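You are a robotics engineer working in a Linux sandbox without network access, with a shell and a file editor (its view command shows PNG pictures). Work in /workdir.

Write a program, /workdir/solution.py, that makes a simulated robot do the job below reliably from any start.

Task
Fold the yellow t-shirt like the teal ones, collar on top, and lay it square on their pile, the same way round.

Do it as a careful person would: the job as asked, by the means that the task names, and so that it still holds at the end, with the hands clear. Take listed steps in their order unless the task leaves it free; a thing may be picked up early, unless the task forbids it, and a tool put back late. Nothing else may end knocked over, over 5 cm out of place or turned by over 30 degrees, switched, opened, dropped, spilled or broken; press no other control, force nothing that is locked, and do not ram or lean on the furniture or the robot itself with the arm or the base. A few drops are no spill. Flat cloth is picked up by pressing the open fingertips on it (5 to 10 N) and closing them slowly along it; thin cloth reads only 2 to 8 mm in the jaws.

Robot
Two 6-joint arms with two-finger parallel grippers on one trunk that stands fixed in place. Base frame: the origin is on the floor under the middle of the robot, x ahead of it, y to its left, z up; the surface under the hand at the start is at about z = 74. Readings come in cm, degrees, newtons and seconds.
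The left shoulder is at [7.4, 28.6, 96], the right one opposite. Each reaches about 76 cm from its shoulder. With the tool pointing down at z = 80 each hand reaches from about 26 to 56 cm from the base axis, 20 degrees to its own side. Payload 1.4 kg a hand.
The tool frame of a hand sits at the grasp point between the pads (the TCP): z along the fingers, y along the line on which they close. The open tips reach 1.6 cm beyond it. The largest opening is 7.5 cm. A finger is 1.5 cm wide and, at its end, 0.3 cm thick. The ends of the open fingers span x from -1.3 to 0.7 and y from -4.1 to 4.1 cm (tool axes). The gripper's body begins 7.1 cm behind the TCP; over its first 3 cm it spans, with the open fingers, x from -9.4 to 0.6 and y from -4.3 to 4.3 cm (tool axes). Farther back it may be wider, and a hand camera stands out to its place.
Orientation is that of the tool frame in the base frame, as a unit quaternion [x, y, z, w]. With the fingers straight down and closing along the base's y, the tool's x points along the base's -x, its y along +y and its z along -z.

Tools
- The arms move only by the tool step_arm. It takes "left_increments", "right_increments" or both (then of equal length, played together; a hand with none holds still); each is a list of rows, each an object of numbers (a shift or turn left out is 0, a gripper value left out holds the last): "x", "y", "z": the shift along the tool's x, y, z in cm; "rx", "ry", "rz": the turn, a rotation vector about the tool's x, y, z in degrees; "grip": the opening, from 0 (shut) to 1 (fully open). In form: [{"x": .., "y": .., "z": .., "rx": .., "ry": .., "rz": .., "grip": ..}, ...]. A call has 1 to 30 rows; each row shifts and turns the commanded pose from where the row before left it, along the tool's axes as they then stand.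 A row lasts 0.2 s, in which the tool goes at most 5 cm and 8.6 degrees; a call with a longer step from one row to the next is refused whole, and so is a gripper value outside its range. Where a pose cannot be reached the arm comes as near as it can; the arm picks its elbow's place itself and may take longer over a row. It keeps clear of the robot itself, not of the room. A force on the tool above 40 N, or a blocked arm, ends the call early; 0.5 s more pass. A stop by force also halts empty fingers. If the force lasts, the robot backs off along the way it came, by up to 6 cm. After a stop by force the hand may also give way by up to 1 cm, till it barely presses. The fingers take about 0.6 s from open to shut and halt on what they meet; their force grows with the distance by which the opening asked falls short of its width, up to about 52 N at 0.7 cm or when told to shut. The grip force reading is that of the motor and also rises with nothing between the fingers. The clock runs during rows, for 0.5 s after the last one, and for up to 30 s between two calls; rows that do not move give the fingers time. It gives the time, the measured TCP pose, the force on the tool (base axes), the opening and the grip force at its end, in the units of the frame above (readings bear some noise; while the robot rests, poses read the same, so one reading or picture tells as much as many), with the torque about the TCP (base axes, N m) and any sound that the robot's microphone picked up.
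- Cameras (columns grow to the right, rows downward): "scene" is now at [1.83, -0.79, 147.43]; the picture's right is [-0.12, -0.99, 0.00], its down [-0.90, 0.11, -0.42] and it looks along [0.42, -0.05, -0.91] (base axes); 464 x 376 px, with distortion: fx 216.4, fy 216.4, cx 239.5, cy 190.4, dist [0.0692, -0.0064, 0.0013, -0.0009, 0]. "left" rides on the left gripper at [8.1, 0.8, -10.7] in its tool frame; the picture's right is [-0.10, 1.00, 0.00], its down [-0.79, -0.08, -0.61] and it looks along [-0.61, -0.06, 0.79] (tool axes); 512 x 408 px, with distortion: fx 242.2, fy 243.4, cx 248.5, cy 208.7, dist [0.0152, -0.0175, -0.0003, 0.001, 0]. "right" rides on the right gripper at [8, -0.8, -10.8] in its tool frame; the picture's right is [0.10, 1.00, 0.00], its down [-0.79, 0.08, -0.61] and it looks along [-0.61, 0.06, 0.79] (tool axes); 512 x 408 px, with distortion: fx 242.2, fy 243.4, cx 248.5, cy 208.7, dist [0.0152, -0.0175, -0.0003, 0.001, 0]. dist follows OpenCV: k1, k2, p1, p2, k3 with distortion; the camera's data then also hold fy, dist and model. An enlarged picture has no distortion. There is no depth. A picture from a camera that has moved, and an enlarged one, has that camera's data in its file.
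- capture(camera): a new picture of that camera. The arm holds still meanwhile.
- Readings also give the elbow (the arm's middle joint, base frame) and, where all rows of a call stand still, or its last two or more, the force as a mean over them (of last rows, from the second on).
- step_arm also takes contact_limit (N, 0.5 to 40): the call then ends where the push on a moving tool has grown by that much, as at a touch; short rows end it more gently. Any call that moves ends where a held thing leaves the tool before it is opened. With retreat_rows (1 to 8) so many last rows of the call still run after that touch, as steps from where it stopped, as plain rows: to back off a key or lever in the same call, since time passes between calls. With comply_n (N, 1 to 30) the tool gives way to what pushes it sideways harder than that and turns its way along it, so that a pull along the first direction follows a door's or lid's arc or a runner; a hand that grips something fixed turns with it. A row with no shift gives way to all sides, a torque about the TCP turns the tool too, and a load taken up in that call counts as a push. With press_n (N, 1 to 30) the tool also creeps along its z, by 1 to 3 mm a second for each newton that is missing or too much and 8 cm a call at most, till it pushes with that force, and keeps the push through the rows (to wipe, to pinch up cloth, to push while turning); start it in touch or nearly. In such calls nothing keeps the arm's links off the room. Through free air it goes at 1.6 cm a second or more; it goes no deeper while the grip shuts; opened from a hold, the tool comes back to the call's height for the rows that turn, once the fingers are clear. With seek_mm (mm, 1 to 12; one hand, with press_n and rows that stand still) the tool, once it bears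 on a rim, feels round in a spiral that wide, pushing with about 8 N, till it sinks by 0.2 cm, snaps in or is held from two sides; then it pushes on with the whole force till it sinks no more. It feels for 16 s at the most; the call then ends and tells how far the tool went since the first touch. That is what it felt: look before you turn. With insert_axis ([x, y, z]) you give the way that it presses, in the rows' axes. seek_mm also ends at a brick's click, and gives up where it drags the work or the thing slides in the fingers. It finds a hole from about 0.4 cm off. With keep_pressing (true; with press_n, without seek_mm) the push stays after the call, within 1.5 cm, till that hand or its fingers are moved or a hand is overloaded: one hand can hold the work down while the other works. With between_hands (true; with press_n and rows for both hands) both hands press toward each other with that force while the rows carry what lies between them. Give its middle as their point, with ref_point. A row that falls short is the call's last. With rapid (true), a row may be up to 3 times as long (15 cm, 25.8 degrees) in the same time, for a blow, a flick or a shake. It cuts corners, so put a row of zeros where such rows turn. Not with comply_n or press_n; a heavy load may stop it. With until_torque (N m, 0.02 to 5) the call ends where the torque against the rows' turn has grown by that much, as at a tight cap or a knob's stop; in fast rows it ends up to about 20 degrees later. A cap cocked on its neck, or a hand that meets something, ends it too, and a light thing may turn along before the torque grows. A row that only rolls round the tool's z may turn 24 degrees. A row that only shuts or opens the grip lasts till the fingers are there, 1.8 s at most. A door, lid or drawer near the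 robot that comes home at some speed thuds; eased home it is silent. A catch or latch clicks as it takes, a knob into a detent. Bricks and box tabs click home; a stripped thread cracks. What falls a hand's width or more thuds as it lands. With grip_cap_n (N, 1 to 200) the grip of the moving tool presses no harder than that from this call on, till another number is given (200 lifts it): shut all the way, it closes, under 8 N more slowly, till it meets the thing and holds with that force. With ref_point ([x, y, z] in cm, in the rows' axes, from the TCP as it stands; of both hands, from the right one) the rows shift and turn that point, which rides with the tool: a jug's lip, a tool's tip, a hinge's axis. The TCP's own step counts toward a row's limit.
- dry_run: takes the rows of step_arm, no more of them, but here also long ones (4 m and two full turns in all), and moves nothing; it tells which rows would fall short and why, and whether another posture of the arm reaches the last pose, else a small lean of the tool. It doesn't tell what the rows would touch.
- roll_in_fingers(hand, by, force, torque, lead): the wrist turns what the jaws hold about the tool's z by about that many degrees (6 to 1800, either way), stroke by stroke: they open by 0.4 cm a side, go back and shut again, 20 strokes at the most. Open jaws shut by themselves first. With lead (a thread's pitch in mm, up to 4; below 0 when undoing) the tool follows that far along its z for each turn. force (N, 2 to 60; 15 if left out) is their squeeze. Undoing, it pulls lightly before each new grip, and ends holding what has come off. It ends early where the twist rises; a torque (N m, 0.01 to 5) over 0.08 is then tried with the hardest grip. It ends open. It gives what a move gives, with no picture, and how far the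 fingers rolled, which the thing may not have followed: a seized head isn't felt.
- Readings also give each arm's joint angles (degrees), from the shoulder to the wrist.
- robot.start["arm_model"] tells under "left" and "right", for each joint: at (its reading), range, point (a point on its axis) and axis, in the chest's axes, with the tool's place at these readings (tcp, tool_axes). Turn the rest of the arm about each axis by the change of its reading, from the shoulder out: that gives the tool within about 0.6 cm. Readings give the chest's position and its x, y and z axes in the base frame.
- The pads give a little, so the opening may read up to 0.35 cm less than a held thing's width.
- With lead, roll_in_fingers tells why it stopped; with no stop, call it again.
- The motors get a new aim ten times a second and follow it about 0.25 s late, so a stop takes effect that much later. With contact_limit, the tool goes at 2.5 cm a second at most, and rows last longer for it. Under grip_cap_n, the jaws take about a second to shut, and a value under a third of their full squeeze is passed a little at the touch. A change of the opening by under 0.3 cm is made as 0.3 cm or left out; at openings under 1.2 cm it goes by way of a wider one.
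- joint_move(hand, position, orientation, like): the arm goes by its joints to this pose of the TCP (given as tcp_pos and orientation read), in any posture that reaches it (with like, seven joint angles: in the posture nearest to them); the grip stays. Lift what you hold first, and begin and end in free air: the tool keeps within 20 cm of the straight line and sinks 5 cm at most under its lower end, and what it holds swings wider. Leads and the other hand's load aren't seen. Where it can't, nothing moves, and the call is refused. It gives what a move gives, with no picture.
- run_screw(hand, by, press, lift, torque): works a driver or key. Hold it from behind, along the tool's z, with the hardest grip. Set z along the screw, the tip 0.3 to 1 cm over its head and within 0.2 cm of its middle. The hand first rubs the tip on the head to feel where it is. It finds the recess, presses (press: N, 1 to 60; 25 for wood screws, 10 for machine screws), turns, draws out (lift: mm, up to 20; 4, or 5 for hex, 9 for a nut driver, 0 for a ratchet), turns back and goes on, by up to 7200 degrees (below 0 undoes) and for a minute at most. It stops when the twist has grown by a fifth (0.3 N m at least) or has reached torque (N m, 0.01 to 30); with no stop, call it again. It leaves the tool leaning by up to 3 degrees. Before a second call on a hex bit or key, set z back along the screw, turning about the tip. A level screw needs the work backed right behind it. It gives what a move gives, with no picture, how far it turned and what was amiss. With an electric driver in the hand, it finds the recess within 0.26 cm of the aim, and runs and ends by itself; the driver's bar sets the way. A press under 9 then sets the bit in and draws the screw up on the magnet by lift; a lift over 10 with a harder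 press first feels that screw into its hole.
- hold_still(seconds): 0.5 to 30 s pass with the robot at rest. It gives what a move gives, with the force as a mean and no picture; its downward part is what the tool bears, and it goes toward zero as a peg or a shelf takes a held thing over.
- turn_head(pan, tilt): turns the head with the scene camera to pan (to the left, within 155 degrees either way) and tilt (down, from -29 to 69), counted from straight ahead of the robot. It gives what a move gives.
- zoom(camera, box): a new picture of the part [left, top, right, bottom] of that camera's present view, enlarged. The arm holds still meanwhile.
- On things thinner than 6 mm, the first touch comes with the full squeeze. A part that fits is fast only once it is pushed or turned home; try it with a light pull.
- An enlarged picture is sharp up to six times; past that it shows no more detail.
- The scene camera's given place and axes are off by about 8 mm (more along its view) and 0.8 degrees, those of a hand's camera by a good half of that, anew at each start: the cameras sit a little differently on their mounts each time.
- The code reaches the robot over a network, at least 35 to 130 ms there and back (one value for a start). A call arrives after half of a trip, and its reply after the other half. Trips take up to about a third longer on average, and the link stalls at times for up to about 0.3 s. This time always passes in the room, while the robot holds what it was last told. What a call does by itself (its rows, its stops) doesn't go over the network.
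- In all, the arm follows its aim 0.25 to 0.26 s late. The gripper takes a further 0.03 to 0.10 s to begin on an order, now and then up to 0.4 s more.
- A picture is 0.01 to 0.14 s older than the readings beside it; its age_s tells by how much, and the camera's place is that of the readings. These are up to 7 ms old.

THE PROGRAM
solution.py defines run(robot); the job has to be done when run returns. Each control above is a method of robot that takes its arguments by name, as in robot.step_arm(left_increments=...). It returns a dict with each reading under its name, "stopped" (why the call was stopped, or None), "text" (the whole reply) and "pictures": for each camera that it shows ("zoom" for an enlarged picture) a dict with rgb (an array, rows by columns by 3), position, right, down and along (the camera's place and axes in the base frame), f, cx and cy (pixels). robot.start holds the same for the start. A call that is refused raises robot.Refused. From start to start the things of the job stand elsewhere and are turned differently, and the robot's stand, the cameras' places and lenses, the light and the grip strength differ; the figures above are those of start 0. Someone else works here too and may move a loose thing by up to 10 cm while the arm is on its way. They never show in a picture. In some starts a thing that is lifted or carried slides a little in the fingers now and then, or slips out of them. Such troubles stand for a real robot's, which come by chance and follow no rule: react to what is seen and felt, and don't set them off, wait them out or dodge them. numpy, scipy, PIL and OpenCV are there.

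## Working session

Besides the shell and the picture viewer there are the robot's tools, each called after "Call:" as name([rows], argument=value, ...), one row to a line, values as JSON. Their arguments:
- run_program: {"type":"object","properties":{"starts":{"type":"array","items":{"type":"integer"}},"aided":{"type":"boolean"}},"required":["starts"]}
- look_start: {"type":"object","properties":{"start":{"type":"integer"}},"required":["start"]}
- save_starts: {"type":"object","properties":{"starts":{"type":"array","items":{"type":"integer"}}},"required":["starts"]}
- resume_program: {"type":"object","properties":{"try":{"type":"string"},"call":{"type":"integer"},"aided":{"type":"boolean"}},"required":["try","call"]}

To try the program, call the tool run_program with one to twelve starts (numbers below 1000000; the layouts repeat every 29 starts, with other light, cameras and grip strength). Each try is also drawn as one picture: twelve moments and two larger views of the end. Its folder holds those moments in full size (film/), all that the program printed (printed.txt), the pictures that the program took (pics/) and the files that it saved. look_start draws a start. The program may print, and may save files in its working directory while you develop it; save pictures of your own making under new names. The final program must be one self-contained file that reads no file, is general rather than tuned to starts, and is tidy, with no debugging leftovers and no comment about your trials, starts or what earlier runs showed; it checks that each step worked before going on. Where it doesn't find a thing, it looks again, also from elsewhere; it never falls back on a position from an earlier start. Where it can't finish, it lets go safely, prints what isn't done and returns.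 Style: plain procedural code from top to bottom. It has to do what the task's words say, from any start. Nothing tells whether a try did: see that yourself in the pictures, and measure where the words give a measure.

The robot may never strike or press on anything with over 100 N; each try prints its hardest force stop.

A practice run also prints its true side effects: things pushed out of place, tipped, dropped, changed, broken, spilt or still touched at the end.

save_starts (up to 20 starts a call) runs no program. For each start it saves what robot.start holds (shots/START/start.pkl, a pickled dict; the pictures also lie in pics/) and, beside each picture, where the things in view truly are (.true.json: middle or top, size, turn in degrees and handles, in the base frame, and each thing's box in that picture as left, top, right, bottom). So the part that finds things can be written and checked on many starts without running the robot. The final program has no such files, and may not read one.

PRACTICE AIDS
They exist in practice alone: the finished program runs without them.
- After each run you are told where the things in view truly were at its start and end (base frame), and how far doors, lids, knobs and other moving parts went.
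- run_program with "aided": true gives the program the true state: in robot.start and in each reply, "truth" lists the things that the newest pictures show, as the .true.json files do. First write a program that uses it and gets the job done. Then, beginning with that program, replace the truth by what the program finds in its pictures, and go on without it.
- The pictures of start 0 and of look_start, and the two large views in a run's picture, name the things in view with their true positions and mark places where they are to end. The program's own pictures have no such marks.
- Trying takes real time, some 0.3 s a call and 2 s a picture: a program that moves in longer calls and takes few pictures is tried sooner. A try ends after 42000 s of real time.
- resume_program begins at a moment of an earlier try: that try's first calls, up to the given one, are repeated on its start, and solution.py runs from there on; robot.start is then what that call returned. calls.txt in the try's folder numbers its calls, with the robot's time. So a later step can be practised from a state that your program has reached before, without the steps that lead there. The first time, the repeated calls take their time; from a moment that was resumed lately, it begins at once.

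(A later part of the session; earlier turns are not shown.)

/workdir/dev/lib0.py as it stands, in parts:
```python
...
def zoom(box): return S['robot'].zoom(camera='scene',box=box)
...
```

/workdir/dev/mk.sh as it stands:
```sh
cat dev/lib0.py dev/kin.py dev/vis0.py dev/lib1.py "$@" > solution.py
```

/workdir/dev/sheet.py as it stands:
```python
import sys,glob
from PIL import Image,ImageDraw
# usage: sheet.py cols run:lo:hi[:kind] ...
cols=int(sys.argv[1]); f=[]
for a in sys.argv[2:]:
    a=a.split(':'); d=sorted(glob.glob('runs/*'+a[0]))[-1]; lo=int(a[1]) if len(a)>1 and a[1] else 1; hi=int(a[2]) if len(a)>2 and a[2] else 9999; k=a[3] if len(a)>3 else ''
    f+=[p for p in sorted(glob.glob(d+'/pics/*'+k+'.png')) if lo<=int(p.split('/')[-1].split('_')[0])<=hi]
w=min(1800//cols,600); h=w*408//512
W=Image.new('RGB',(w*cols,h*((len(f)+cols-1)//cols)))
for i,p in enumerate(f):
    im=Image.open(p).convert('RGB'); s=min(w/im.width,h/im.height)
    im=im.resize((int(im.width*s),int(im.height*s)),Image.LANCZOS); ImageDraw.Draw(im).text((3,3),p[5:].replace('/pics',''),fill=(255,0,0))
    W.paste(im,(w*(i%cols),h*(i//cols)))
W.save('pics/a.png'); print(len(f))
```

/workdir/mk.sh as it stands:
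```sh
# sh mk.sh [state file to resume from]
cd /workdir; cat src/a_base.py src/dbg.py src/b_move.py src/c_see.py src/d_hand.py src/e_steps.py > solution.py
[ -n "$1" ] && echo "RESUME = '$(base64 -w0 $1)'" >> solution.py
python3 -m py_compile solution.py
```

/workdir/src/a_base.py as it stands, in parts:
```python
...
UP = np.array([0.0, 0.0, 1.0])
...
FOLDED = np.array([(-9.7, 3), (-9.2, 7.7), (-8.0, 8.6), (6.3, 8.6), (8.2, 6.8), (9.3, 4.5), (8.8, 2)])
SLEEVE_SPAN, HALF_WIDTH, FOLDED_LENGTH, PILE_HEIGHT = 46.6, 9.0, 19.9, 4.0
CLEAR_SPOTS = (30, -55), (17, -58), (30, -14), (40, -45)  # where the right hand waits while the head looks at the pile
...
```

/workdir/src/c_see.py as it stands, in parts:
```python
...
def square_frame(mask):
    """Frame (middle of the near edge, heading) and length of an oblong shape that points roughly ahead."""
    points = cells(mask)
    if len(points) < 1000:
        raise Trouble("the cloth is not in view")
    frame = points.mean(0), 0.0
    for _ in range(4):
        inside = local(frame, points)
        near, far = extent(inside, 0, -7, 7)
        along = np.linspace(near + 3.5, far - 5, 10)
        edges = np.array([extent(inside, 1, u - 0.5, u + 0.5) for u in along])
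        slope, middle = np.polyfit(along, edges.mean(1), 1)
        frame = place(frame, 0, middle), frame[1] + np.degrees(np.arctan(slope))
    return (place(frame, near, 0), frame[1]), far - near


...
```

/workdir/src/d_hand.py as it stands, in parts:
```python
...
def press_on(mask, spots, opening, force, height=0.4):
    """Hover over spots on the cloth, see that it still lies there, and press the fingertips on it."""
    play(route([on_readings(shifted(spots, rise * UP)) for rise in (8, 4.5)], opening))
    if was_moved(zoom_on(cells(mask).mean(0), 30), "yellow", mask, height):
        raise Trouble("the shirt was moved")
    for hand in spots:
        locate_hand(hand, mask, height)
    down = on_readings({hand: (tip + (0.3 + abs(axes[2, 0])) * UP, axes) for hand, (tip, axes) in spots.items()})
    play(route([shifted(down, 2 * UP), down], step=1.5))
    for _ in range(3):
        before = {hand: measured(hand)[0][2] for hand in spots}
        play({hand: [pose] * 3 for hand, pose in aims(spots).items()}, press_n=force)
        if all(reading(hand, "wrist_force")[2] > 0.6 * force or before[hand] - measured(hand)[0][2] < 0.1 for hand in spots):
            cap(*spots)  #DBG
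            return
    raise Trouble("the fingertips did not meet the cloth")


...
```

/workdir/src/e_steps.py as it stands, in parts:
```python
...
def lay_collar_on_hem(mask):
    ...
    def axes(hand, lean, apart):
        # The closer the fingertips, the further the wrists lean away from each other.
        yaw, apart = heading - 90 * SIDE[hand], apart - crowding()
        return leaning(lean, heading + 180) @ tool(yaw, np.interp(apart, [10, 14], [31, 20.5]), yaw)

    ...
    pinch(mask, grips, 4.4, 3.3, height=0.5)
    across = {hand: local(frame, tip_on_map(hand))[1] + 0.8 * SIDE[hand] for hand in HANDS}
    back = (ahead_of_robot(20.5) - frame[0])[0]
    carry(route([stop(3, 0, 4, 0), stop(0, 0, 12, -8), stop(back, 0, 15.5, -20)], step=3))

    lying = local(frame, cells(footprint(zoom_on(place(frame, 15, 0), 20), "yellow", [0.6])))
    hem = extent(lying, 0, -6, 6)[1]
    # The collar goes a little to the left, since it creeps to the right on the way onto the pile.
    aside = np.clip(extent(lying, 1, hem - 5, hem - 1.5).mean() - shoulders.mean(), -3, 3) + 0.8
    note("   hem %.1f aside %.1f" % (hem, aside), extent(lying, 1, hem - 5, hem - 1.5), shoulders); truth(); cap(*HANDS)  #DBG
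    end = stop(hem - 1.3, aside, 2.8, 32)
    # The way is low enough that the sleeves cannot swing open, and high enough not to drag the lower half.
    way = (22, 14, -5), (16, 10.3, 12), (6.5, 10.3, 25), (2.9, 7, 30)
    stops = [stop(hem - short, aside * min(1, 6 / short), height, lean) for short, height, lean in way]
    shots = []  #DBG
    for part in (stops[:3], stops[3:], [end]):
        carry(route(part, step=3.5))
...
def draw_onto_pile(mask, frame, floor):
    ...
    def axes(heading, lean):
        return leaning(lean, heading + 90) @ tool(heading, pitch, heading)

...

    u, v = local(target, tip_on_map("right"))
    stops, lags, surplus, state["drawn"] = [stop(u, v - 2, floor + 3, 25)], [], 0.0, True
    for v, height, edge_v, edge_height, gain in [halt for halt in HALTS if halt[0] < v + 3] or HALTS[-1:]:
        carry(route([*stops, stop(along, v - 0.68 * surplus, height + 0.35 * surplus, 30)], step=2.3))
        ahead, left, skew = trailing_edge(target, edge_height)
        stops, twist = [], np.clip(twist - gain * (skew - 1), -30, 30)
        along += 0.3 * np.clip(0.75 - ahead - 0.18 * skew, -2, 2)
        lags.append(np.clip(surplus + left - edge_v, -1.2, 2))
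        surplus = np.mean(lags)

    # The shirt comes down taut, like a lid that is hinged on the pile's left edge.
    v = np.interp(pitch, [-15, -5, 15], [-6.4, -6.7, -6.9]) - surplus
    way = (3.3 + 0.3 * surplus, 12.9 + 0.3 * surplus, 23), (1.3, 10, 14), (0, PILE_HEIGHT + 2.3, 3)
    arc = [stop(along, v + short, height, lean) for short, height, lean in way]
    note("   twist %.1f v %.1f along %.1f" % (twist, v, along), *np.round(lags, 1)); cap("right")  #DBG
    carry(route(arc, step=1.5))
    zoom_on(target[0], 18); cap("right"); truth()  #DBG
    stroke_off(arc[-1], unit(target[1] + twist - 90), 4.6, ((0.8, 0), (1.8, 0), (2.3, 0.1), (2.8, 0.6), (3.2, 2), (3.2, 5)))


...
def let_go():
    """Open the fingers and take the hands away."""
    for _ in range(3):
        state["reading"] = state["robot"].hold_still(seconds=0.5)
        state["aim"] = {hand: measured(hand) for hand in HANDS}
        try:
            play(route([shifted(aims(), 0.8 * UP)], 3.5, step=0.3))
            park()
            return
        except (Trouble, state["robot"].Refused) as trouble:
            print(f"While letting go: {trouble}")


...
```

```bash
cd /workdir && cp old/src_054/e_steps.py src/e_steps.py && python3 - <<'P'
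def sub(p,a,b):
    s=open(p).read(); assert s.count(a)==1,(p,a,s.count(a)); open(p,'w').write(s.replace(a,b))
sub('src/a_base.py','46.6, 9.0, 19.9, 4.0','46.6, 8.7, 19.9, 4.0')
sub('src/d_hand.py','(tip + (0.3 + abs(axes[2, 0])) * UP, axes)','(tip + (0.3 + abs(axes[2, 0])) * UP - 0.4 * axes[:, 2], axes)')
sub('src/d_hand.py','    for _ in range(3):\n        before','    for _ in range(4):\n        before')
sub('src/d_hand.py','[pose] * 3 for','[pose] * 5 for')
sub('src/e_steps.py','[-6.4, -6.7, -6.9]','[-6.6, -6.9, -7.1]')
sub('src/e_steps.py','np.clip(surplus + left - edge_v, -1.2, 2)','np.clip(surplus + left - edge_v, -1.5, 2)')
sub('src/e_steps.py','-3, 3) + 0.8','-3, 3) + 0.9')
P
sh mk.sh; diff -r old/src_054 src
```

```text
diff -r old/src_054/a_base.py src/a_base.py
21c21
< SLEEVE_SPAN, HALF_WIDTH, FOLDED_LENGTH, PILE_HEIGHT = 46.6, 9.0, 19.9, 4.0
---
> SLEEVE_SPAN, HALF_WIDTH, FOLDED_LENGTH, PILE_HEIGHT = 46.6, 8.7, 19.9, 4.0
diff -r old/src_054/d_hand.py src/d_hand.py
25c25
<     down = on_readings({hand: (tip + (0.3 + abs(axes[2, 0])) * UP, axes) for hand, (tip, axes) in spots.items()})
---
>     down = on_readings({hand: (tip + (0.3 + abs(axes[2, 0])) * UP - 0.4 * axes[:, 2], axes) for hand, (tip, axes) in spots.items()})
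27c27
<     for _ in range(3):
---
>     for _ in range(4):
29c29
<         play({hand: [pose] * 3 for hand, pose in aims(spots).items()}, press_n=force)
---
>         play({hand: [pose] * 5 for hand, pose in aims(spots).items()}, press_n=force)
diff -r old/src_054/e_steps.py src/e_steps.py
129c129
<     aside = np.clip(extent(lying, 1, hem - 5, hem - 1.5).mean() - shoulders.mean(), -3, 3) + 0.8
---
>     aside = np.clip(extent(lying, 1, hem - 5, hem - 1.5).mean() - shoulders.mean(), -3, 3) + 0.9
228c228
<         lags.append(np.clip(surplus + left - edge_v, -1.2, 2))
---
>         lags.append(np.clip(surplus + left - edge_v, -1.5, 2))
232c232
<     v = np.interp(pitch, [-15, -5, 15], [-6.4, -6.7, -6.9]) - surplus
---
>     v = np.interp(pitch, [-15, -5, 15], [-6.6, -6.9, -7.1]) - surplus
```

Call:
run_program(starts=[323,331,344,295,303,325,319,328,300,342,306,316], aided=true)

```text
start 323: the program ran to its end; ended at 175 s after 172 calls; force stops 1, the hardest at 40 N; side effects: none; picture: runs/057_start323/film.png
truly, at the start (base frame, cm): yellow t-shirt middle [41.0, 9.3, 74.2], its own corners (two of the hem, then the upper outer ends) [[19.1, -3.6, 74.2], [22.1, 26.4, 74.2], [53.3, 31.2, 74.3], [48.7, -14.6, 74.3]], the middle of its top edge [58.9, 7.5, 74.2], 100% lying open; folded teal t-shirt middle [33.3, -35.0, 77.0], turned -92.0 degrees; folded teal t-shirt middle [32.7, -34.6, 75.0], turned -95.0 degrees
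truly, at the end (base frame, cm): yellow t-shirt middle [32.4, -35.6, 79.3], its own corners (two of the hem, then the upper outer ends) [[40.8, -32.0, 78.7], [36.9, -42.0, 78.6], [37.0, -33.1, 79.5], [35.0, -39.2, 78.6]], the middle of its top edge [42.1, -35.2, 78.2], 28% lying open; folded teal t-shirt middle [33.3, -35.0, 77.0], turned -92.0 degrees; folded teal t-shirt middle [32.7, -34.6, 75.0], turned -95.0 degrees
While folding it in half: stopped in row 4 (left hand): the force on the tool passed its limit at 40 N (the readings are from after the stop); the commanded pose is now the measured one

start 331: the program ran to its end; ended at 146 s after 143 calls; force stops 0; side effects: none; picture: runs/057_start331/film.png
truly, at the start (base frame, cm): yellow t-shirt middle [42.2, -2.3, 74.2], its own corners (two of the hem, then the upper outer ends) [[21.5, -17.2, 74.2], [21.8, 13.0, 74.2], [52.5, 20.6, 74.3], [52.0, -25.5, 74.3]], the middle of its top edge [60.2, -2.5, 74.2], 100% lying open; folded teal t-shirt middle [32.2, -47.7, 77.0], turned -86.0 degrees; folded teal t-shirt middle [31.6, -47.3, 75.0], turned -89.0 degrees
truly, at the end (base frame, cm): yellow t-shirt middle [31.4, -47.6, 79.4], its own corners (two of the hem, then the upper outer ends) [[40.0, -42.7, 78.7], [37.2, -54.3, 78.6], [35.8, -43.6, 79.9], [35.4, -49.2, 78.7]], the middle of its top edge [40.7, -47.9, 78.2], 27% lying open; folded teal t-shirt middle [32.2, -47.7, 77.0], turned -86.0 degrees; folded teal t-shirt middle [31.6, -47.3, 75.0], turned -89.0 degrees

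start 344: the program ran to its end; ended at 193 s after 212 calls; force stops 0; side effects: none; picture: runs/057_start344/film.png
truly, at the start (base frame, cm): yellow t-shirt middle [51.4, 8.6, 74.2], its own corners (two of the hem, then the upper outer ends) [[29.7, -4.7, 74.2], [32.2, 25.3, 74.2], [63.3, 30.8, 74.3], [59.6, -15.1, 74.3]], the middle of its top edge [69.3, 7.2, 74.2], 100% lying open; folded teal t-shirt middle [44.9, -40.9, 77.0], turned -73.0 degrees; folded teal t-shirt middle [44.1, -40.2, 75.0], turned -75.0 degrees
truly, at the end (base frame, cm): yellow t-shirt middle [43.3, -36.6, 78.5], its own corners (two of the hem, then the upper outer ends) [[49.7, -30.5, 77.9], [51.2, -50.5, 77.8], [43.2, -31.6, 79.4], [41.4, -32.0, 76.8]], the middle of its top edge [51.5, -31.0, 77.0], 33% lying open; folded teal t-shirt middle [45.1, -42.1, 77.0], turned -70.0 degrees; folded teal t-shirt middle [44.0, -40.8, 75.0], turned -72.0 degrees
While laying it on the pile: the folded shirt has lost its shape
While laying it on the pile: the folded shirt has lost its shape
While laying it on the pile: the folded shirt has lost its shape
While laying it on the pile: the folded shirt has lost its shape
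While laying it on the pile: the folded shirt has lost its shape
Not done: laying it on the pile

start 295: the program ran to its end; ended at 158 s after 159 calls; force stops 0; side effects: none; picture: runs/057_start295/film.png
truly, at the start (base frame, cm): yellow t-shirt middle [41.9, -0.3, 74.2], its own corners (two of the hem, then the upper outer ends) [[18.2, -9.7, 74.2], [25.8, 19.4, 74.2], [57.5, 19.4, 74.3], [45.8, -25.2, 74.3]], the middle of its top edge [59.3, -4.9, 74.2], 100% lying open; folded teal t-shirt middle [31.3, -44.4, 77.0], turned -92.0 degrees; folded teal t-shirt middle [30.7, -44.0, 75.0], turned -95.0 degrees
truly, at the end (base frame, cm): yellow t-shirt middle [30.1, -44.2, 79.4], its own corners (two of the hem, then the upper outer ends) [[37.8, -39.6, 78.7], [35.2, -50.9, 78.6], [33.9, -40.4, 80.2], [33.1, -46.7, 78.6]], the middle of its top edge [39.9, -46.0, 78.2], 28% lying open; folded teal t-shirt middle [31.3, -44.4, 77.0], turned -92.0 degrees; folded teal t-shirt middle [30.7, -44.0, 75.0], turned -95.0 degrees

start 303: the program ran to its end; ended at 160 s after 160 calls; force stops 0; side effects: none; picture: runs/057_start303/film.png
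truly, at the start (base frame, cm): yellow t-shirt middle [39.5, -7.4, 74.2], its own corners (two of the hem, then the upper outer ends) [[17.9, -20.8, 74.2], [20.2, 9.2, 74.2], [51.3, 14.8, 74.3], [47.8, -31.1, 74.3]], the middle of its top edge [57.4, -8.7, 74.2], 100% lying open; folded teal t-shirt middle [38.1, -48.0, 77.0], turned -60.0 degrees; folded teal t-shirt middle [37.2, -47.9, 75.0], turned -63.0 degrees
truly, at the end (base frame, cm): yellow t-shirt middle [37.9, -48.0, 79.4], its own corners (two of the hem, then the upper outer ends) [[42.3, -40.0, 78.6], [47.3, -50.1, 78.5], [37.9, -44.6, 80.2], [40.2, -45.2, 78.5]], the middle of its top edge [46.0, -43.3, 78.3], 28% lying open; folded teal t-shirt middle [38.7, -49.3, 77.0], turned -62.0 degrees; folded teal t-shirt middle [37.2, -47.9, 75.0], turned -63.0 degrees

start 325: the program ran to its end; ended at 167 s after 191 calls; force stops 0; side effects: none; picture: runs/057_start325/film.png
truly, at the start (base frame, cm): yellow t-shirt middle [50.0, -5.0, 74.2], its own corners (two of the hem, then the upper outer ends) [[27.2, -16.3, 74.2], [32.3, 13.3, 74.2], [63.9, 16.0, 74.3], [56.0, -29.4, 74.3]], the middle of its top edge [67.7, -8.1, 74.2], 100% lying open; folded teal t-shirt middle [44.4, -46.3, 77.0], turned -61.0 degrees; folded teal t-shirt middle [43.5, -46.2, 75.0], turned -63.0 degrees
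truly, at the end (base frame, cm): yellow t-shirt middle [44.5, -45.4, 79.5], its own corners (two of the hem, then the upper outer ends) [[47.3, -34.7, 78.1], [52.9, -48.3, 79.2], [47.4, -43.4, 78.6], [47.0, -41.4, 78.5]], the middle of its top edge [54.1, -45.2, 78.2], 29% lying open; folded teal t-shirt middle [44.4, -46.3, 77.0], turned -61.0 degrees; folded teal t-shirt middle [43.5, -46.2, 75.0], turned -63.0 degrees
While laying it on the pile: the shirt does not lie square on the pile
While laying it on the pile: the shirt does not lie square on the pile
While laying it on the pile: the shirt does not lie square on the pile
While laying it on the pile: the shirt does not lie square on the pile
While laying it on the pile: the shirt does not lie square on the pile
Not done: laying it on the pile

start 319: the program ran to its end; ended at 146 s after 157 calls; force stops 0; side effects: none; picture: runs/057_start319/film.png
truly, at the start (base frame, cm): yellow t-shirt middle [38.7, -2.0, 74.2], its own corners (two of the hem, then the upper outer ends) [[19.0, -18.1, 74.2], [17.4, 11.9, 74.2], [47.5, 21.5, 74.3], [50.0, -24.4, 74.3]], the middle of its top edge [56.7, -1.0, 74.2], 100% lying open; folded teal t-shirt middle [31.7, -46.2, 77.0], turned -122.0 degrees; folded teal t-shirt middle [30.9, -45.1, 75.0], turned -125.0 degrees
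truly, at the end (base frame, cm): yellow t-shirt middle [30.1, -45.3, 79.4], its own corners (two of the hem, then the upper outer ends) [[39.2, -44.7, 78.6], [32.1, -53.9, 78.5], [34.4, -45.3, 80.3], [35.3, -39.0, 79.3]], the middle of its top edge [37.8, -51.1, 78.2], 28% lying open; folded teal t-shirt middle [31.7, -46.2, 77.0], turned -122.0 degrees; folded teal t-shirt middle [30.9, -45.1, 75.0], turned -125.0 degrees

start 328: the program ran to its end; ended at 155 s after 158 calls; force stops 0; side effects: none; picture: runs/057_start328/film.png
truly, at the start (base frame, cm): yellow t-shirt middle [38.0, 7.5, 74.2], its own corners (two of the hem, then the upper outer ends) [[16.7, -6.5, 74.2], [18.3, 23.5, 74.2], [49.3, 29.9, 74.3], [46.9, -16.0, 74.3]], the middle of its top edge [56.0, 6.5, 74.2], 100% lying open; folded teal t-shirt middle [36.9, -34.3, 77.0], turned -96.0 degrees; folded teal t-shirt middle [36.2, -33.7, 75.0], turned -99.0 degrees
truly, at the end (base frame, cm): yellow t-shirt middle [35.7, -34.3, 79.4], its own corners (two of the hem, then the upper outer ends) [[44.2, -30.7, 78.8], [42.5, -41.0, 78.9], [38.2, -30.6, 80.9], [40.2, -34.7, 78.5]], the middle of its top edge [44.9, -36.7, 78.4], 28% lying open; folded teal t-shirt middle [36.9, -34.3, 77.0], turned -96.0 degrees; folded teal t-shirt middle [36.2, -33.7, 75.0], turned -99.0 degrees

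start 300: the program ran to its end; ended at 148 s after 158 calls; force stops 0; side effects: none; picture: runs/057_start300/film.png
truly, at the start (base frame, cm): yellow t-shirt middle [42.3, -2.4, 74.2], its own corners (two of the hem, then the upper outer ends) [[20.9, -16.3, 74.2], [22.7, 13.8, 74.2], [53.7, 20.0, 74.3], [51.0, -26.0, 74.3]], the middle of its top edge [60.3, -3.5, 74.2], 100% lying open; folded teal t-shirt middle [26.2, -49.6, 77.0], turned -89.0 degrees; folded teal t-shirt middle [25.7, -49.1, 75.0], turned -92.0 degrees
truly, at the end (base frame, cm): yellow t-shirt middle [24.9, -48.7, 79.4], its own corners (two of the hem, then the upper outer ends) [[32.5, -42.4, 78.7], [31.9, -54.7, 78.6], [27.8, -44.0, 79.6], [27.9, -52.4, 78.6]], the middle of its top edge [34.7, -49.5, 78.2], 27% lying open; folded teal t-shirt middle [26.2, -49.6, 77.0], turned -89.0 degrees; folded teal t-shirt middle [25.7, -49.1, 75.0], turned -92.0 degrees

start 342: the program ran to its end; ended at 151 s after 158 calls; force stops 0; side effects: none; picture: runs/057_start342/film.png
truly, at the start (base frame, cm): yellow t-shirt middle [40.9, 0.1, 74.2], its own corners (two of the hem, then the upper outer ends) [[18.0, -11.1, 74.2], [23.4, 18.6, 74.2], [54.9, 21.0, 74.3], [46.7, -24.4, 74.3]], the middle of its top edge [58.6, -3.1, 74.2], 100% lying open; folded teal t-shirt middle [27.0, -42.8, 77.0], turned -93.0 degrees; folded teal t-shirt middle [26.4, -42.3, 75.0], turned -96.0 degrees
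truly, at the end (base frame, cm): yellow t-shirt middle [26.9, -42.5, 79.4], its own corners (two of the hem, then the upper outer ends) [[34.7, -37.4, 78.7], [32.1, -49.4, 78.7], [30.5, -38.3, 80.5], [30.0, -42.4, 78.6]], the middle of its top edge [36.6, -43.3, 78.2], 26% lying open; folded teal t-shirt middle [27.0, -42.8, 77.0], turned -93.0 degrees; folded teal t-shirt middle [26.4, -42.3, 75.0], turned -96.0 degrees

start 306: the program ran to its end; ended at 161 s after 161 calls; force stops 0; side effects: none; picture: runs/057_start306/film.png
truly, at the start (base frame, cm): yellow t-shirt middle [46.6, 10.5, 74.2], its own corners (two of the hem, then the upper outer ends) [[22.5, 2.7, 74.2], [31.9, 31.3, 74.2], [63.5, 29.2, 74.3], [49.0, -14.5, 74.3]], the middle of its top edge [63.8, 4.9, 74.2], 100% lying open; folded teal t-shirt middle [44.7, -32.7, 77.0], turned -126.0 degrees; folded teal t-shirt middle [43.9, -31.6, 75.0], turned -129.0 degrees
truly, at the end (base frame, cm): yellow t-shirt middle [43.6, -32.3, 79.4], its own corners (two of the hem, then the upper outer ends) [[53.0, -32.9, 78.6], [44.5, -41.2, 78.6], [48.7, -30.9, 79.8], [45.1, -36.6, 78.6]], the middle of its top edge [50.8, -38.6, 78.2], 29% lying open; folded teal t-shirt middle [44.7, -32.7, 77.0], turned -126.0 degrees; folded teal t-shirt middle [43.9, -31.6, 75.0], turned -129.0 degrees

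start 316: the program ran to its end; ended at 160 s after 159 calls; force stops 0; side effects: none; picture: runs/057_start316/film.png
truly, at the start (base frame, cm): yellow t-shirt middle [40.6, 8.9, 74.2], its own corners (two of the hem, then the upper outer ends) [[23.8, -10.2, 74.2], [17.3, 19.2, 74.2], [45.5, 33.5, 74.3], [55.4, -11.4, 74.3]], the middle of its top edge [58.2, 12.8, 74.2], 100% lying open; folded teal t-shirt middle [26.3, -28.8, 77.0], turned -87.0 degrees; folded teal t-shirt middle [25.7, -28.4, 75.0], turned -90.0 degrees
truly, at the end (base frame, cm): yellow t-shirt middle [25.5, -28.3, 79.4], its own corners (two of the hem, then the upper outer ends) [[33.0, -24.0, 78.7], [33.8, -34.0, 79.0], [28.1, -24.3, 81.0], [24.7, -22.0, 79.3]], the middle of its top edge [34.9, -28.2, 78.2], 28% lying open; folded teal t-shirt middle [26.3, -28.8, 77.0], turned -87.0 degrees; folded teal t-shirt middle [25.7, -28.4, 75.0], turned -90.0 degrees
```

```bash
cd /workdir; for s in 344 325; do echo == $s; cat runs/057_start$s/log.txt | cut -c1-190 | grep -v "'size'" | tac | sed '/packet length/q' | tac | grep -v "park\|let_go\|== step" | sed -n '5,32p'; done; echo; cat runs/057_start323/log.txt | cut -c1-150 | grep -v "'size'" | sed -n '/half \[/,/hem /p' | grep "press_on\|locate"; ls runs/057_start344/pics | grep png | tail -52 | head -30 | tr '\n' ' '
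```

```text
== 344
   locate right [ 1.54 -0.56 -1.99 -3.57 -1.49  1.94] share 0.98 211 [ 0.08 -1.24  0.15]
 1829 116.6 press_on r [39.72 -2.42 75.72] err [ 0.06 -0.07  0.12] 0.4deg F [-1.5, -0.2, 1.6] gap 7.49 0.3 
 1893 118.1 press_on r [39.7  -2.38 75.13] err [ 0.03 -0.03 -0.47] 0.4deg F [-0.9, -0.5, 2.5] gap 7.49 0.1 
 2036 121.6 slide r [ 36.12 -17.26  74.87] err [-0.37  0.06 -0.33] 1.2deg F [2.2, 1.8, 1.2] gap 7.49 0.1 
 2073 122.7 slide r [ 36.51 -18.3   79.08] err [ 0.14  0.06 -0.15] 0.4deg F [1.0, 0.1, -1.2] gap 7.49 0.1 
   pile [ 44.7 -41.   74. ] 16.5 seen 1.00 excess 0.6
   packet [ 36.8 -16.3  74. ] 13.9 seen 0.94 excess 0.2
   truth {'centre': [35.4, -14.9, 75.3], 'top_z': 77.6, 'own_corners': [[41.1, -7.2, 74.6], [45.7, -21.0, 75.7], [35.8, -11.7, 76.1], [33.5, -10.1, 75.3]], 'neck': [44.2, -11.5, 74.3]}
 2084 128.6 press_on r [ 39.25 -23.67  78.55] err [-0.16  0.07 -0.15] 0.3deg F [0.1, -0.1, 1.7] gap 4.59 0.0 
   locate right [ 1.05  0.72 -0.95 -5.62  1.26 -2.88] share 0.84 116 [ 0.1  -1.    0.15]
 2102 130.2 press_on r [ 39.2  -24.65  75.02] err [ 0.13 -0.01 -0.17] 0.2deg F [-0.8, 0.1, 1.8] gap 4.59 0.1 
 2153 131.8 press_on r [ 39.2  -24.62  74.83] err [ 0.14  0.01 -0.37] 0.3deg F [-1.6, -0.1, 6.4] gap 4.59 0.0 
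 2213 133.7 pinch r [ 39.19 -22.29  74.52] err [ 0.44 -0.12  0.1 ] 0.8deg F [0.8, -1.8, 4.6] gap 0.23 31.1 
 2276 135.6 carry r [ 41.41 -30.13  82.88] err [-0.15 -0.3   0.38] 0.7deg F [-0.4, -0.8, -0.8] gap 0.23 31.0 
   trailing v 25.2 turn 1.2 near -9.6 far 9.7
   truth {'centre': [38.9, -24.1, 76.8], 'top_z': 83.8, 'own_corners': [[44.6, -17.1, 74.6], [47.9, -28.8, 82.5], [39.4, -21.6, 76.3], [37.1, -20.1, 75.3]], 'neck': [47.8, -21.0, 74.6]}
 2329 137.4 carry r [ 44.19 -38.16  86.88] err [ 0.08 -0.25  0.02] 0.2deg F [-2.1, 0.9, -1.1] gap 0.23 31.0 
   trailing v 16.9 turn 3.0 near -8.8 far 10.2
   truth {'centre': [41.9, -31.6, 79.0], 'top_z': 87.8, 'own_corners': [[48.2, -26.1, 74.6], [50.9, -37.1, 86.2], [42.4, -28.9, 77.3], [40.4, -28.0, 75.4]], 'neck': [50.7, -29.6, 76.5]}
 2373 138.7 carry r [ 45.89 -43.72  87.93] err [ 0.21  0.03 -0.05] 0.6deg F [-2.1, 2.0, -0.6] gap 0.23 31.1 
   trailing v 15.3 turn 12.7 near -9.2 far 9.3
   truth {'centre': [43.3, -34.8, 80.0], 'top_z': 88.9, 'own_corners': [[49.8, -29.9, 76.2], [52.3, -43.3, 86.6], [43.4, -30.5, 79.0], [41.6, -30.9, 76.5]], 'neck': [51.6, -30.8, 77.2]}
   twist -13.9 v -9.1 along 1.0 1.9 2.0 2.0
 2456 141.2 carry r [ 47.06 -49.74  80.18] err [-0.09  0.39 -0.12] 1.0deg F [-2.9, 1.8, -0.1] gap 0.23 30.8 
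   truth {'centre': [44.3, -37.1, 78.6], 'top_z': 82.0, 'own_corners': [[50.9, -31.6, 77.1], [52.7, -47.6, 79.5], [44.4, -32.3, 79.3], [42.5, -32.4, 77.0]], 'neck': [52.5, -32.4, 76.8]}
 2504 143.2 stroke_off r [ 47.22 -53.4   85.05] err [-0.08 -0.07 -0.25] 0.2deg F [0.9, -0.5, -1.5] gap 4.62 0.1 
   packet [ 43.9 -37.8  74. ] 26.0 seen 0.59 excess 2.8
   truth {'centre': [44.3, -37.0, 78.5], 'top_z': 81.7, 'own_corners': [[50.9, -31.6, 77.0], [52.8, -47.2, 79.8], [44.4, -32.2, 79.2], [42.5, -32.3, 76.8]], 'neck': [52.5, -32.4, 76.7]}
== 325
   locate right [ 1.29 -3.06 -2.22 -0.15 -1.17 -5.33] share 0.96 182 [-0.26  0.89 -0.26]
 1623 107.0 press_on r [40.15  3.02 75.86] err [-0.05  0.03  0.26] 0.3deg F [-0.5, 0.1, 1.6] gap 7.44 0.2 
 1684 108.6 press_on r [40.14  3.06 75.5 ] err [-0.06  0.07 -0.1 ] 0.5deg F [1.4, -0.3, 5.5] gap 7.44 0.0 
 1915 114.2 slide r [ 29.66 -23.8   75.29] err [-0.67  0.32 -0.06] 1.6deg F [1.9, 1.0, 1.8] gap 7.47 0.3 
 1953 115.2 slide r [ 30.08 -25.07  79.51] err [-0.15  0.07 -0.  ] 0.4deg F [-0.9, 0.4, -1.6] gap 7.44 0.1 
   pile [ 43.8 -48.2  74. ] 30.4 seen 1.00 excess 0.9
   packet [ 30.4 -26.5  74. ] 30.8 seen 0.95 excess 0.2
   truth {'centre': [30.1, -24.6, 75.4], 'top_z': 77.9, 'own_corners': [[34.2, -16.3, 74.6], [39.7, -26.0, 74.6], [30.8, -19.5, 75.8], [34.4, -23.0, 74.4]], 'neck': [37.6, -20.3, 75.0]}
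 1970 120.4 press_on r [ 34.26 -28.65  79.  ] err [-0.09 -0.01  0.3 ] 0.2deg F [0.0, -0.1, 0.3] gap 4.56 0.1 
   locate right [ 0.33 -1.38 -2.3  -6.51  2.18 -7.29] share 0.90 153 [-0.26 -0.16 -0.19]
 2000 121.9 press_on r [ 34.25 -28.66  75.4 ] err [-0.04  0.11  0.24] 0.5deg F [-3.0, 0.1, 13.8] gap 4.53 0.1 
 2054 123.5 press_on r [ 34.22 -28.73  75.45] err [-0.07  0.04  0.28] 0.7deg F [1.1, -0.2, 9.1] gap 4.53 0.0 
 2141 125.3 pinch r [ 33.49 -26.91  75.31] err [ 0.32 -0.24  0.51] 0.9deg F [-1.5, -1.4, 7.1] gap 0.78 37.3 
 2227 127.2 carry r [ 38.09 -34.75  82.91] err [-0.07 -0.37  0.41] 0.6deg F [-2.0, 0.8, -0.7] gap 0.78 37.0 
   trailing v 26.8 turn 11.1 near -9.1 far 8.6
   truth {'centre': [34.6, -31.4, 78.3], 'top_z': 85.0, 'own_corners': [[36.7, -21.5, 74.6], [42.6, -31.5, 80.7], [37.0, -29.6, 76.1], [38.1, -28.0, 74.5]], 'neck': [43.2, -29.3, 78.9]}
 2308 129.1 carry r [ 42.5  -41.98  86.76] err [ 0.1  -0.17 -0.14] 0.5deg F [2.7, -1.5, -0.7] gap 0.78 36.6 
   trailing v 17.3 turn -0.2 near -5.8 far 9.9
   truth {'centre': [40.0, -38.2, 80.6], 'top_z': 88.7, 'own_corners': [[44.3, -30.1, 74.6], [47.5, -39.6, 84.1], [43.0, -36.9, 79.3], [43.7, -35.9, 76.9]], 'neck': [48.8, -38.7, 82.0]}
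 2370 130.4 carry r [ 45.58 -46.95  88.05] err [ 0.06 -0.02  0.05] 0.5deg F [-2.9, 2.6, -1.0] gap 0.78 37.0 
   trailing v 14.4 turn 3.6 near -4.6 far 9.7
   truth {'centre': [42.4, -41.8, 82.5], 'top_z': 90.1, 'own_corners': [[46.2, -33.3, 75.6], [50.4, -43.7, 85.7], [45.4, -40.1, 81.8], [45.2, -38.3, 80.0]], 'neck': [51.3, -42.4, 83.6]}
   twist -14.5 v -9.1 along 1.2 2.0 2.0 2.0
 2478 132.7 carry r [ 48.36 -52.26  80.38] err [-0.43  0.34  0.08] 1.3deg F [-1.4, 1.7, -0.3] gap 0.78 36.9 
   truth {'centre': [44.4, -45.3, 79.6], 'top_z': 84.6, 'own_corners': [[47.3, -34.7, 78.1], [52.9, -48.2, 79.0], [47.4, -43.6, 78.6], [47.0, -41.4, 78.5]], 'neck': [54.0, -45.4, 78.3]}
 2540 134.6 stroke_off r [ 49.57 -55.51  85.17] err [-0.1   0.16 -0.13] 0.2deg F [-1.7, 1.1, -0.8] gap 4.56 0.1 
   packet [ 45.1 -47.3  74. ] 50.9 seen 0.51 excess 2.0
   truth {'centre': [44.5, -45.4, 79.5], 'top_z': 84.5, 'own_corners': [[47.3, -34.7, 78.1], [52.9, -48.3, 79.2], [47.4, -43.4, 78.6], [47.0, -41.4, 78.5]], 'neck': [54.1, -45.2, 78.2]}

 1310  93.3 press_on l [27.8   5.74 78.69] err [ 0.15 -0.06 -0.01] 0.5deg F [0.2, 0.1, 0.9] gap 4.35 0.1 
 1310  93.3 press_on r [27.62 -5.85 78.87] err [-0.01 -0.1   0.17] 0.5deg F [0.2, 0.5, 0.1] gap 4.41 0.0 
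   locate left [ 1.32  0.4  -0.27  5.62  1.66 -2.67] share 0.99 69 [-0.02 -0.25 -0.04]
   locate right [ 0.43 -1.03  0.19  0.13  2.99 -2.59] share 0.99 83 [-0.01 -0.12  0.  ]
 1336  95.4 press_on l [27.36  6.1  75.55] err [0.17 0.02 0.25] 0.7deg F [-1.9, 1.0, 3.4] gap 4.35 0.0 stopped in row 4 (left hand): the force on the 
 1336  95.4 press_on r [28.43 -6.76 75.5 ] err [-0.05 -0.06  0.19] 0.3deg F [-0.3, -0.4, -0.3] gap 4.41 0.1 stopped in row 4 (left hand): the force on
 1433 105.2 press_on l [27.19  5.77 78.94] err [ 0.14 -0.12  0.24] 0.2deg F [-1.2, -0.1, 0.6] gap 4.35 0.0 
 1433 105.2 press_on r [28.57 -6.59 78.89] err [ 0.06 -0.05  0.19] 0.3deg F [-0.6, 0.2, 1.2] gap 4.41 0.0 
   locate left [ 1.3   0.52 -0.22  5.71  1.43 -2.44] share 0.98 125 [-0.03 -0.19 -0.04]
   locate right [ 0.44 -0.97  0.11  1.3   3.62 -2.58] share 0.93 96 [-0.01 -0.06  0.  ]
 1451 107.1 press_on l [26.98  6.06 75.45] err [-0.04  0.12  0.17] 0.2deg F [-2.0, 0.9, 9.3] gap 4.35 0.0 
 1451 107.1 press_on r [28.47 -6.73 75.28] err [0.02 0.04 0.  ] 0.2deg F [0.1, 0.4, 0.4] gap 4.41 0.1 
 1506 108.7 press_on l [26.97  6.05 75.45] err [-0.04  0.12  0.17] 0.3deg F [-0.8, 0.1, 7.6] gap 4.35 0.6 
 1506 108.7 press_on r [28.48 -6.43 74.56] err [ 0.03  0.34 -0.72] 0.2deg F [0.4, -1.5, 0.6] gap 4.41 0.0 
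 1561 110.3 press_on l [26.97  6.04 75.45] err [-0.09  0.25  0.47] 0.3deg F [-0.4, 0.8, 8.5] gap 4.35 0.4 
 1561 110.3 press_on r [28.49 -6.47 74.47] err [-0.03 -0.05 -0.05] 0.4deg F [-0.1, -0.9, 9.4] gap 4.41 0.0 
137_right.png 139_right.png 143_scene.png 144_zoom.png 145_scene.png 146_zoom.png 148_zoom.png 149_right.png 152_right.png 155_right.png 156_zoom.png 158_zoom.png 160_zoom.png 162_zoom.png 163_right.png 166_zoom.png 167_right.png 170_scene.png 171_zoom.png 173_zoom.png 174_right.png 177_right.png 179_right.png 182_zoom.png 183_right.png 185_zoom.png 186_right.png 189_scene.png 190_zoom.png 191_scene.png 
```

```bash
cd /workdir && ls runs/057_start344/pics | grep zoom.png | tr '\n' ' '; echo; ls runs/057_start325/pics | grep zoom.png | tr '\n' ' '; for s in 344 325; do cat runs/057_start$s/log.txt | cut -c1-190 | grep -v "'size'" | sed -n '/half \[/,/packet \[/p' | grep "half\|locate\|pinch\|hem\|truth"; done; python3 - <<'P'
import glob
from PIL import Image,ImageDraw
def pick(d,n0,n1):
    return [p for p in sorted(glob.glob(d+'/pics/*zoom.png')) if n0<=int(p.split('/')[-1][:3])<=n1]
f=pick('runs/057_start344',104,162); g=pick('runs/057_start325',104,170)
print(len(f),len(g))
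P
python3 dev/sheet.py 6 057_start344:100:162:zoom
```

```text
004_zoom.png 007_zoom.png 009_zoom.png 011_zoom.png 027_zoom.png 029_zoom.png 043_zoom.png 045_zoom.png 047_zoom.png 060_zoom.png 062_zoom.png 064_zoom.png 080_zoom.png 082_zoom.png 097_zoom.png 099_zoom.png 113_zoom.png 118_zoom.png 125_zoom.png 128_zoom.png 130_zoom.png 132_zoom.png 144_zoom.png 146_zoom.png 148_zoom.png 156_zoom.png 158_zoom.png 160_zoom.png 162_zoom.png 166_zoom.png 171_zoom.png 173_zoom.png 182_zoom.png 185_zoom.png 190_zoom.png 199_zoom.png 208_zoom.png 217_zoom.png 226_zoom.png 
004_zoom.png 007_zoom.png 009_zoom.png 011_zoom.png 026_zoom.png 028_zoom.png 041_zoom.png 043_zoom.png 045_zoom.png 058_zoom.png 060_zoom.png 062_zoom.png 077_zoom.png 079_zoom.png 094_zoom.png 096_zoom.png 109_zoom.png 113_zoom.png 120_zoom.png 123_zoom.png 125_zoom.png 127_zoom.png 139_zoom.png 141_zoom.png 143_zoom.png 151_zoom.png 153_zoom.png 155_zoom.png 157_zoom.png 161_zoom.png 166_zoom.png 175_zoom.png 184_zoom.png 193_zoom.png 202_zoom.png    half [30.  -2.4 74. ] 5.6 length 38.3
   truth {'centre': [47.1, 0.0, 74.7], 'top_z': 78.0, 'own_corners': [[65.3, 8.8, 74.7], [67.6, -4.0, 75.4], [38.0, 2.8, 74.7], [35.8, -3.4, 76.3]], 'neck': [30.0, -2.5, 74.2]}
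   locate left [ 0.67 -0.93  0.34 -2.03  0.34  1.32] share 0.89 183 [-0.05 -0.   -0.04]
   locate right [ 0.82 -0.07 -0.26 -4.38  3.    1.81] share 1.00 63 [ 0.19 -1.07  0.22]
 1493  96.9 pinch l [32.91  5.06 74.28] err [ 0.04 -0.22  0.32] 0.8deg F [-1.4, 0.8, 4.1] gap 0.26 34.8 
 1493  96.9 pinch r [33.89 -8.18 74.85] err [0.01 0.17 0.75] 1.1deg F [-2.5, -0.1, 7.0] gap 0.3 43.1 
   hem 17.8 aside 0.3 [-9.7451163   8.64461672] [-8.66753408  8.69852614]
   truth {'centre': [29.1, -2.4, 79.4], 'top_z': 91.5, 'own_corners': [[45.4, 6.1, 74.7], [48.0, -6.7, 75.4], [21.1, 0.0, 83.2], [23.4, -6.3, 86.2]], 'neck': [19.1, -4.2, 90.3]}
   half [27.9 -3.3 74. ] 7.4 length 39.2
   truth {'centre': [45.6, 0.7, 74.7], 'top_z': 76.2, 'own_corners': [[63.7, 9.6, 74.7], [65.7, -1.5, 74.6], [34.4, 3.8, 74.9], [36.1, -5.0, 75.7]], 'neck': [28.4, -1.5, 74.2]}
   locate left [ 0.61 -0.69 -0.17  3.74  1.36 -2.97] share 0.99 77 [ 0.12 -0.23  0.07]
   locate right [ 0.67 -2.85 -0.43 -6.94  1.31 -2.13] share 0.98 56 [-0.23  0.64 -0.23]
 1282  88.0 pinch l [30.9   4.8  75.05] err [ 0.08 -0.17  0.54] 0.9deg F [-2.4, 0.6, 3.6] gap 0.48 40.4 
 1282  88.0 pinch r [31.93 -6.21 75.19] err [-0.12  0.16  0.9 ] 1.1deg F [-2.6, -0.3, 8.7] gap 0.33 38.9 
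   hem 21.1 aside 1.7 [-7.16613504  9.10994382] [-8.75657667  9.13705647]
   truth {'centre': [30.2, -0.9, 79.7], 'top_z': 90.6, 'own_corners': [[46.5, 7.7, 74.7], [48.0, -3.6, 74.6], [22.2, 1.9, 86.0], [24.9, -5.4, 86.7]], 'neck': [20.2, -2.8, 89.8]}
13 15
13
```

View /workdir/pics/a.png

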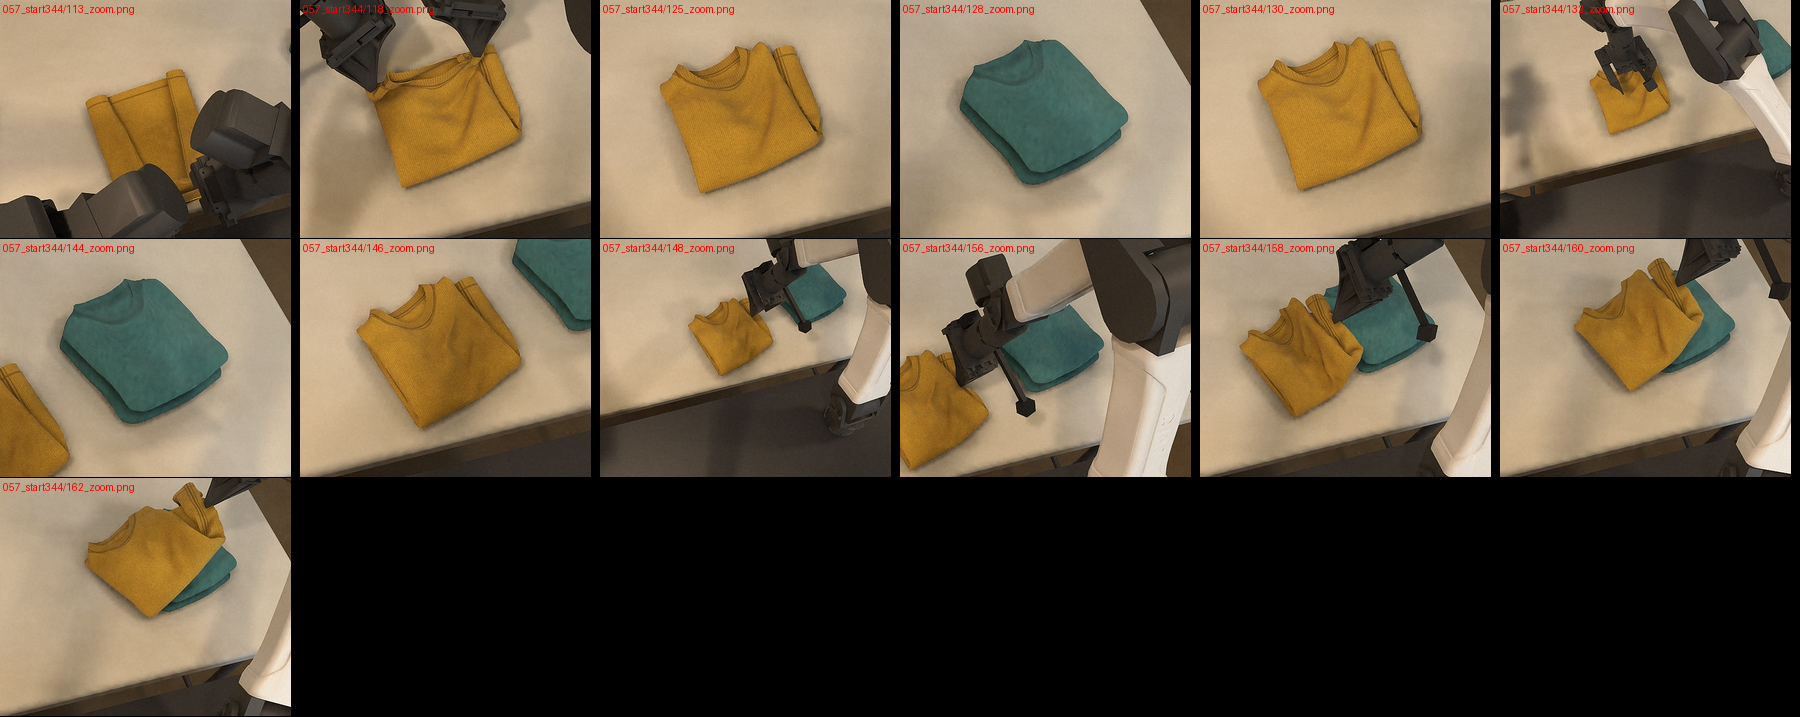

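```bash
cd /workdir && python3 dev/sheet.py 6 057_start344:43:45:zoom 057_start344:60:62:zoom 057_start344:80:80:zoom 057_start344:97:97:zoom 057_start325:94:94:zoom 057_start325:113:120:zoom 057_start325:141:166:zoom 057_start325:144:150:right; cat runs/057_start344/log.txt | cut -c1-170 | grep -v "'size'" | sed -n '/== step 2/,/half \[/p' | grep "widths\|strip\|truth\|locate\|pinch"
```

```text
20
   truth {'centre': [44.8, -2.3, 74.5], 'top_z': 76.8, 'own_corners': [[23.9, -14.1, 74.2], [25.6, 8.6, 75.2], [53.4, -4.1, 75.4], [54.5, -22.7, 74.2]], 'neck': [62.4, 0.
   locate right [ 1.   -1.01 -0.81  0.09  1.11  0.66] share 1.00 163 [ 0.07 -0.81  0.11]
  649  45.7 pinch r [ 51.9  -20.    74.17] err [-0.53 -0.13  0.56] 1.0deg F [-3.4, -2.7, 6.4] gap 0.2 42.8 
   truth {'centre': [45.0, 0.1, 74.8], 'top_z': 78.3, 'own_corners': [[25.1, -4.8, 74.6], [25.6, 8.6, 75.2], [53.4, -4.5, 74.8], [56.3, -0.4, 77.1]], 'neck': [62.4, -0.2,
   truth {'centre': [44.9, 0.0, 74.8], 'top_z': 78.1, 'own_corners': [[25.1, -4.8, 74.7], [25.6, 8.6, 75.2], [53.4, -4.5, 74.8], [56.4, 1.3, 76.9]], 'neck': [62.4, -0.2, 
   widths [array([-8.9,  9.2]), array([-9.1,  8.2]), array([-8.8,  7.6]), array([-8.8,  8.7])]
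   strip [25.7  1.8 74. ] -5.1 seen 0.92 excess 0.5
   truth {'centre': [44.9, 0.0, 74.8], 'top_z': 78.1, 'own_corners': [[25.1, -4.8, 74.7], [25.6, 8.6, 75.2], [53.4, -4.5, 74.8], [56.4, 1.3, 76.9]], 'neck': [62.4, -0.2, 
   locate left [ 1.83 -1.13  0.45 -2.14 -3.06  2.63] share 0.98 123 [ 0.15 -0.05  0.11]
   locate right [-0.01 -0.36 -0.44 -3.39 -0.36 -0.64] share 1.00 130 [ 0.12 -0.75  0.15]
   strip [43.6 18.  74. ] -83.2 seen 0.82 excess 1.2
   truth {'centre': [44.6, -0.6, 74.7], 'top_z': 78.0, 'own_corners': [[35.8, 17.3, 74.7], [48.9, 19.3, 75.5], [42.0, -9.6, 74.7], [48.2, -11.5, 76.3]], 'neck': [47.4, -1
   locate left [ 0.59 -0.73  0.67 -4.12 -2.21  1.43] share 0.94 255 [0.19 0.02 0.15]
   locate right [ 0.65 -0.33 -0.41  1.15 -3.86  0.88] share 1.00 60 [ 0.17 -0.76  0.19]
   strip [69.1  1.3 74. ] -174.3 seen 0.95 excess 0.5
   truth {'centre': [47.1, 0.0, 74.7], 'top_z': 78.0, 'own_corners': [[65.3, 8.8, 74.7], [67.6, -4.0, 75.4], [38.0, 2.8, 74.7], [35.8, -3.4, 76.3]], 'neck': [30.0, -2.5, 
```

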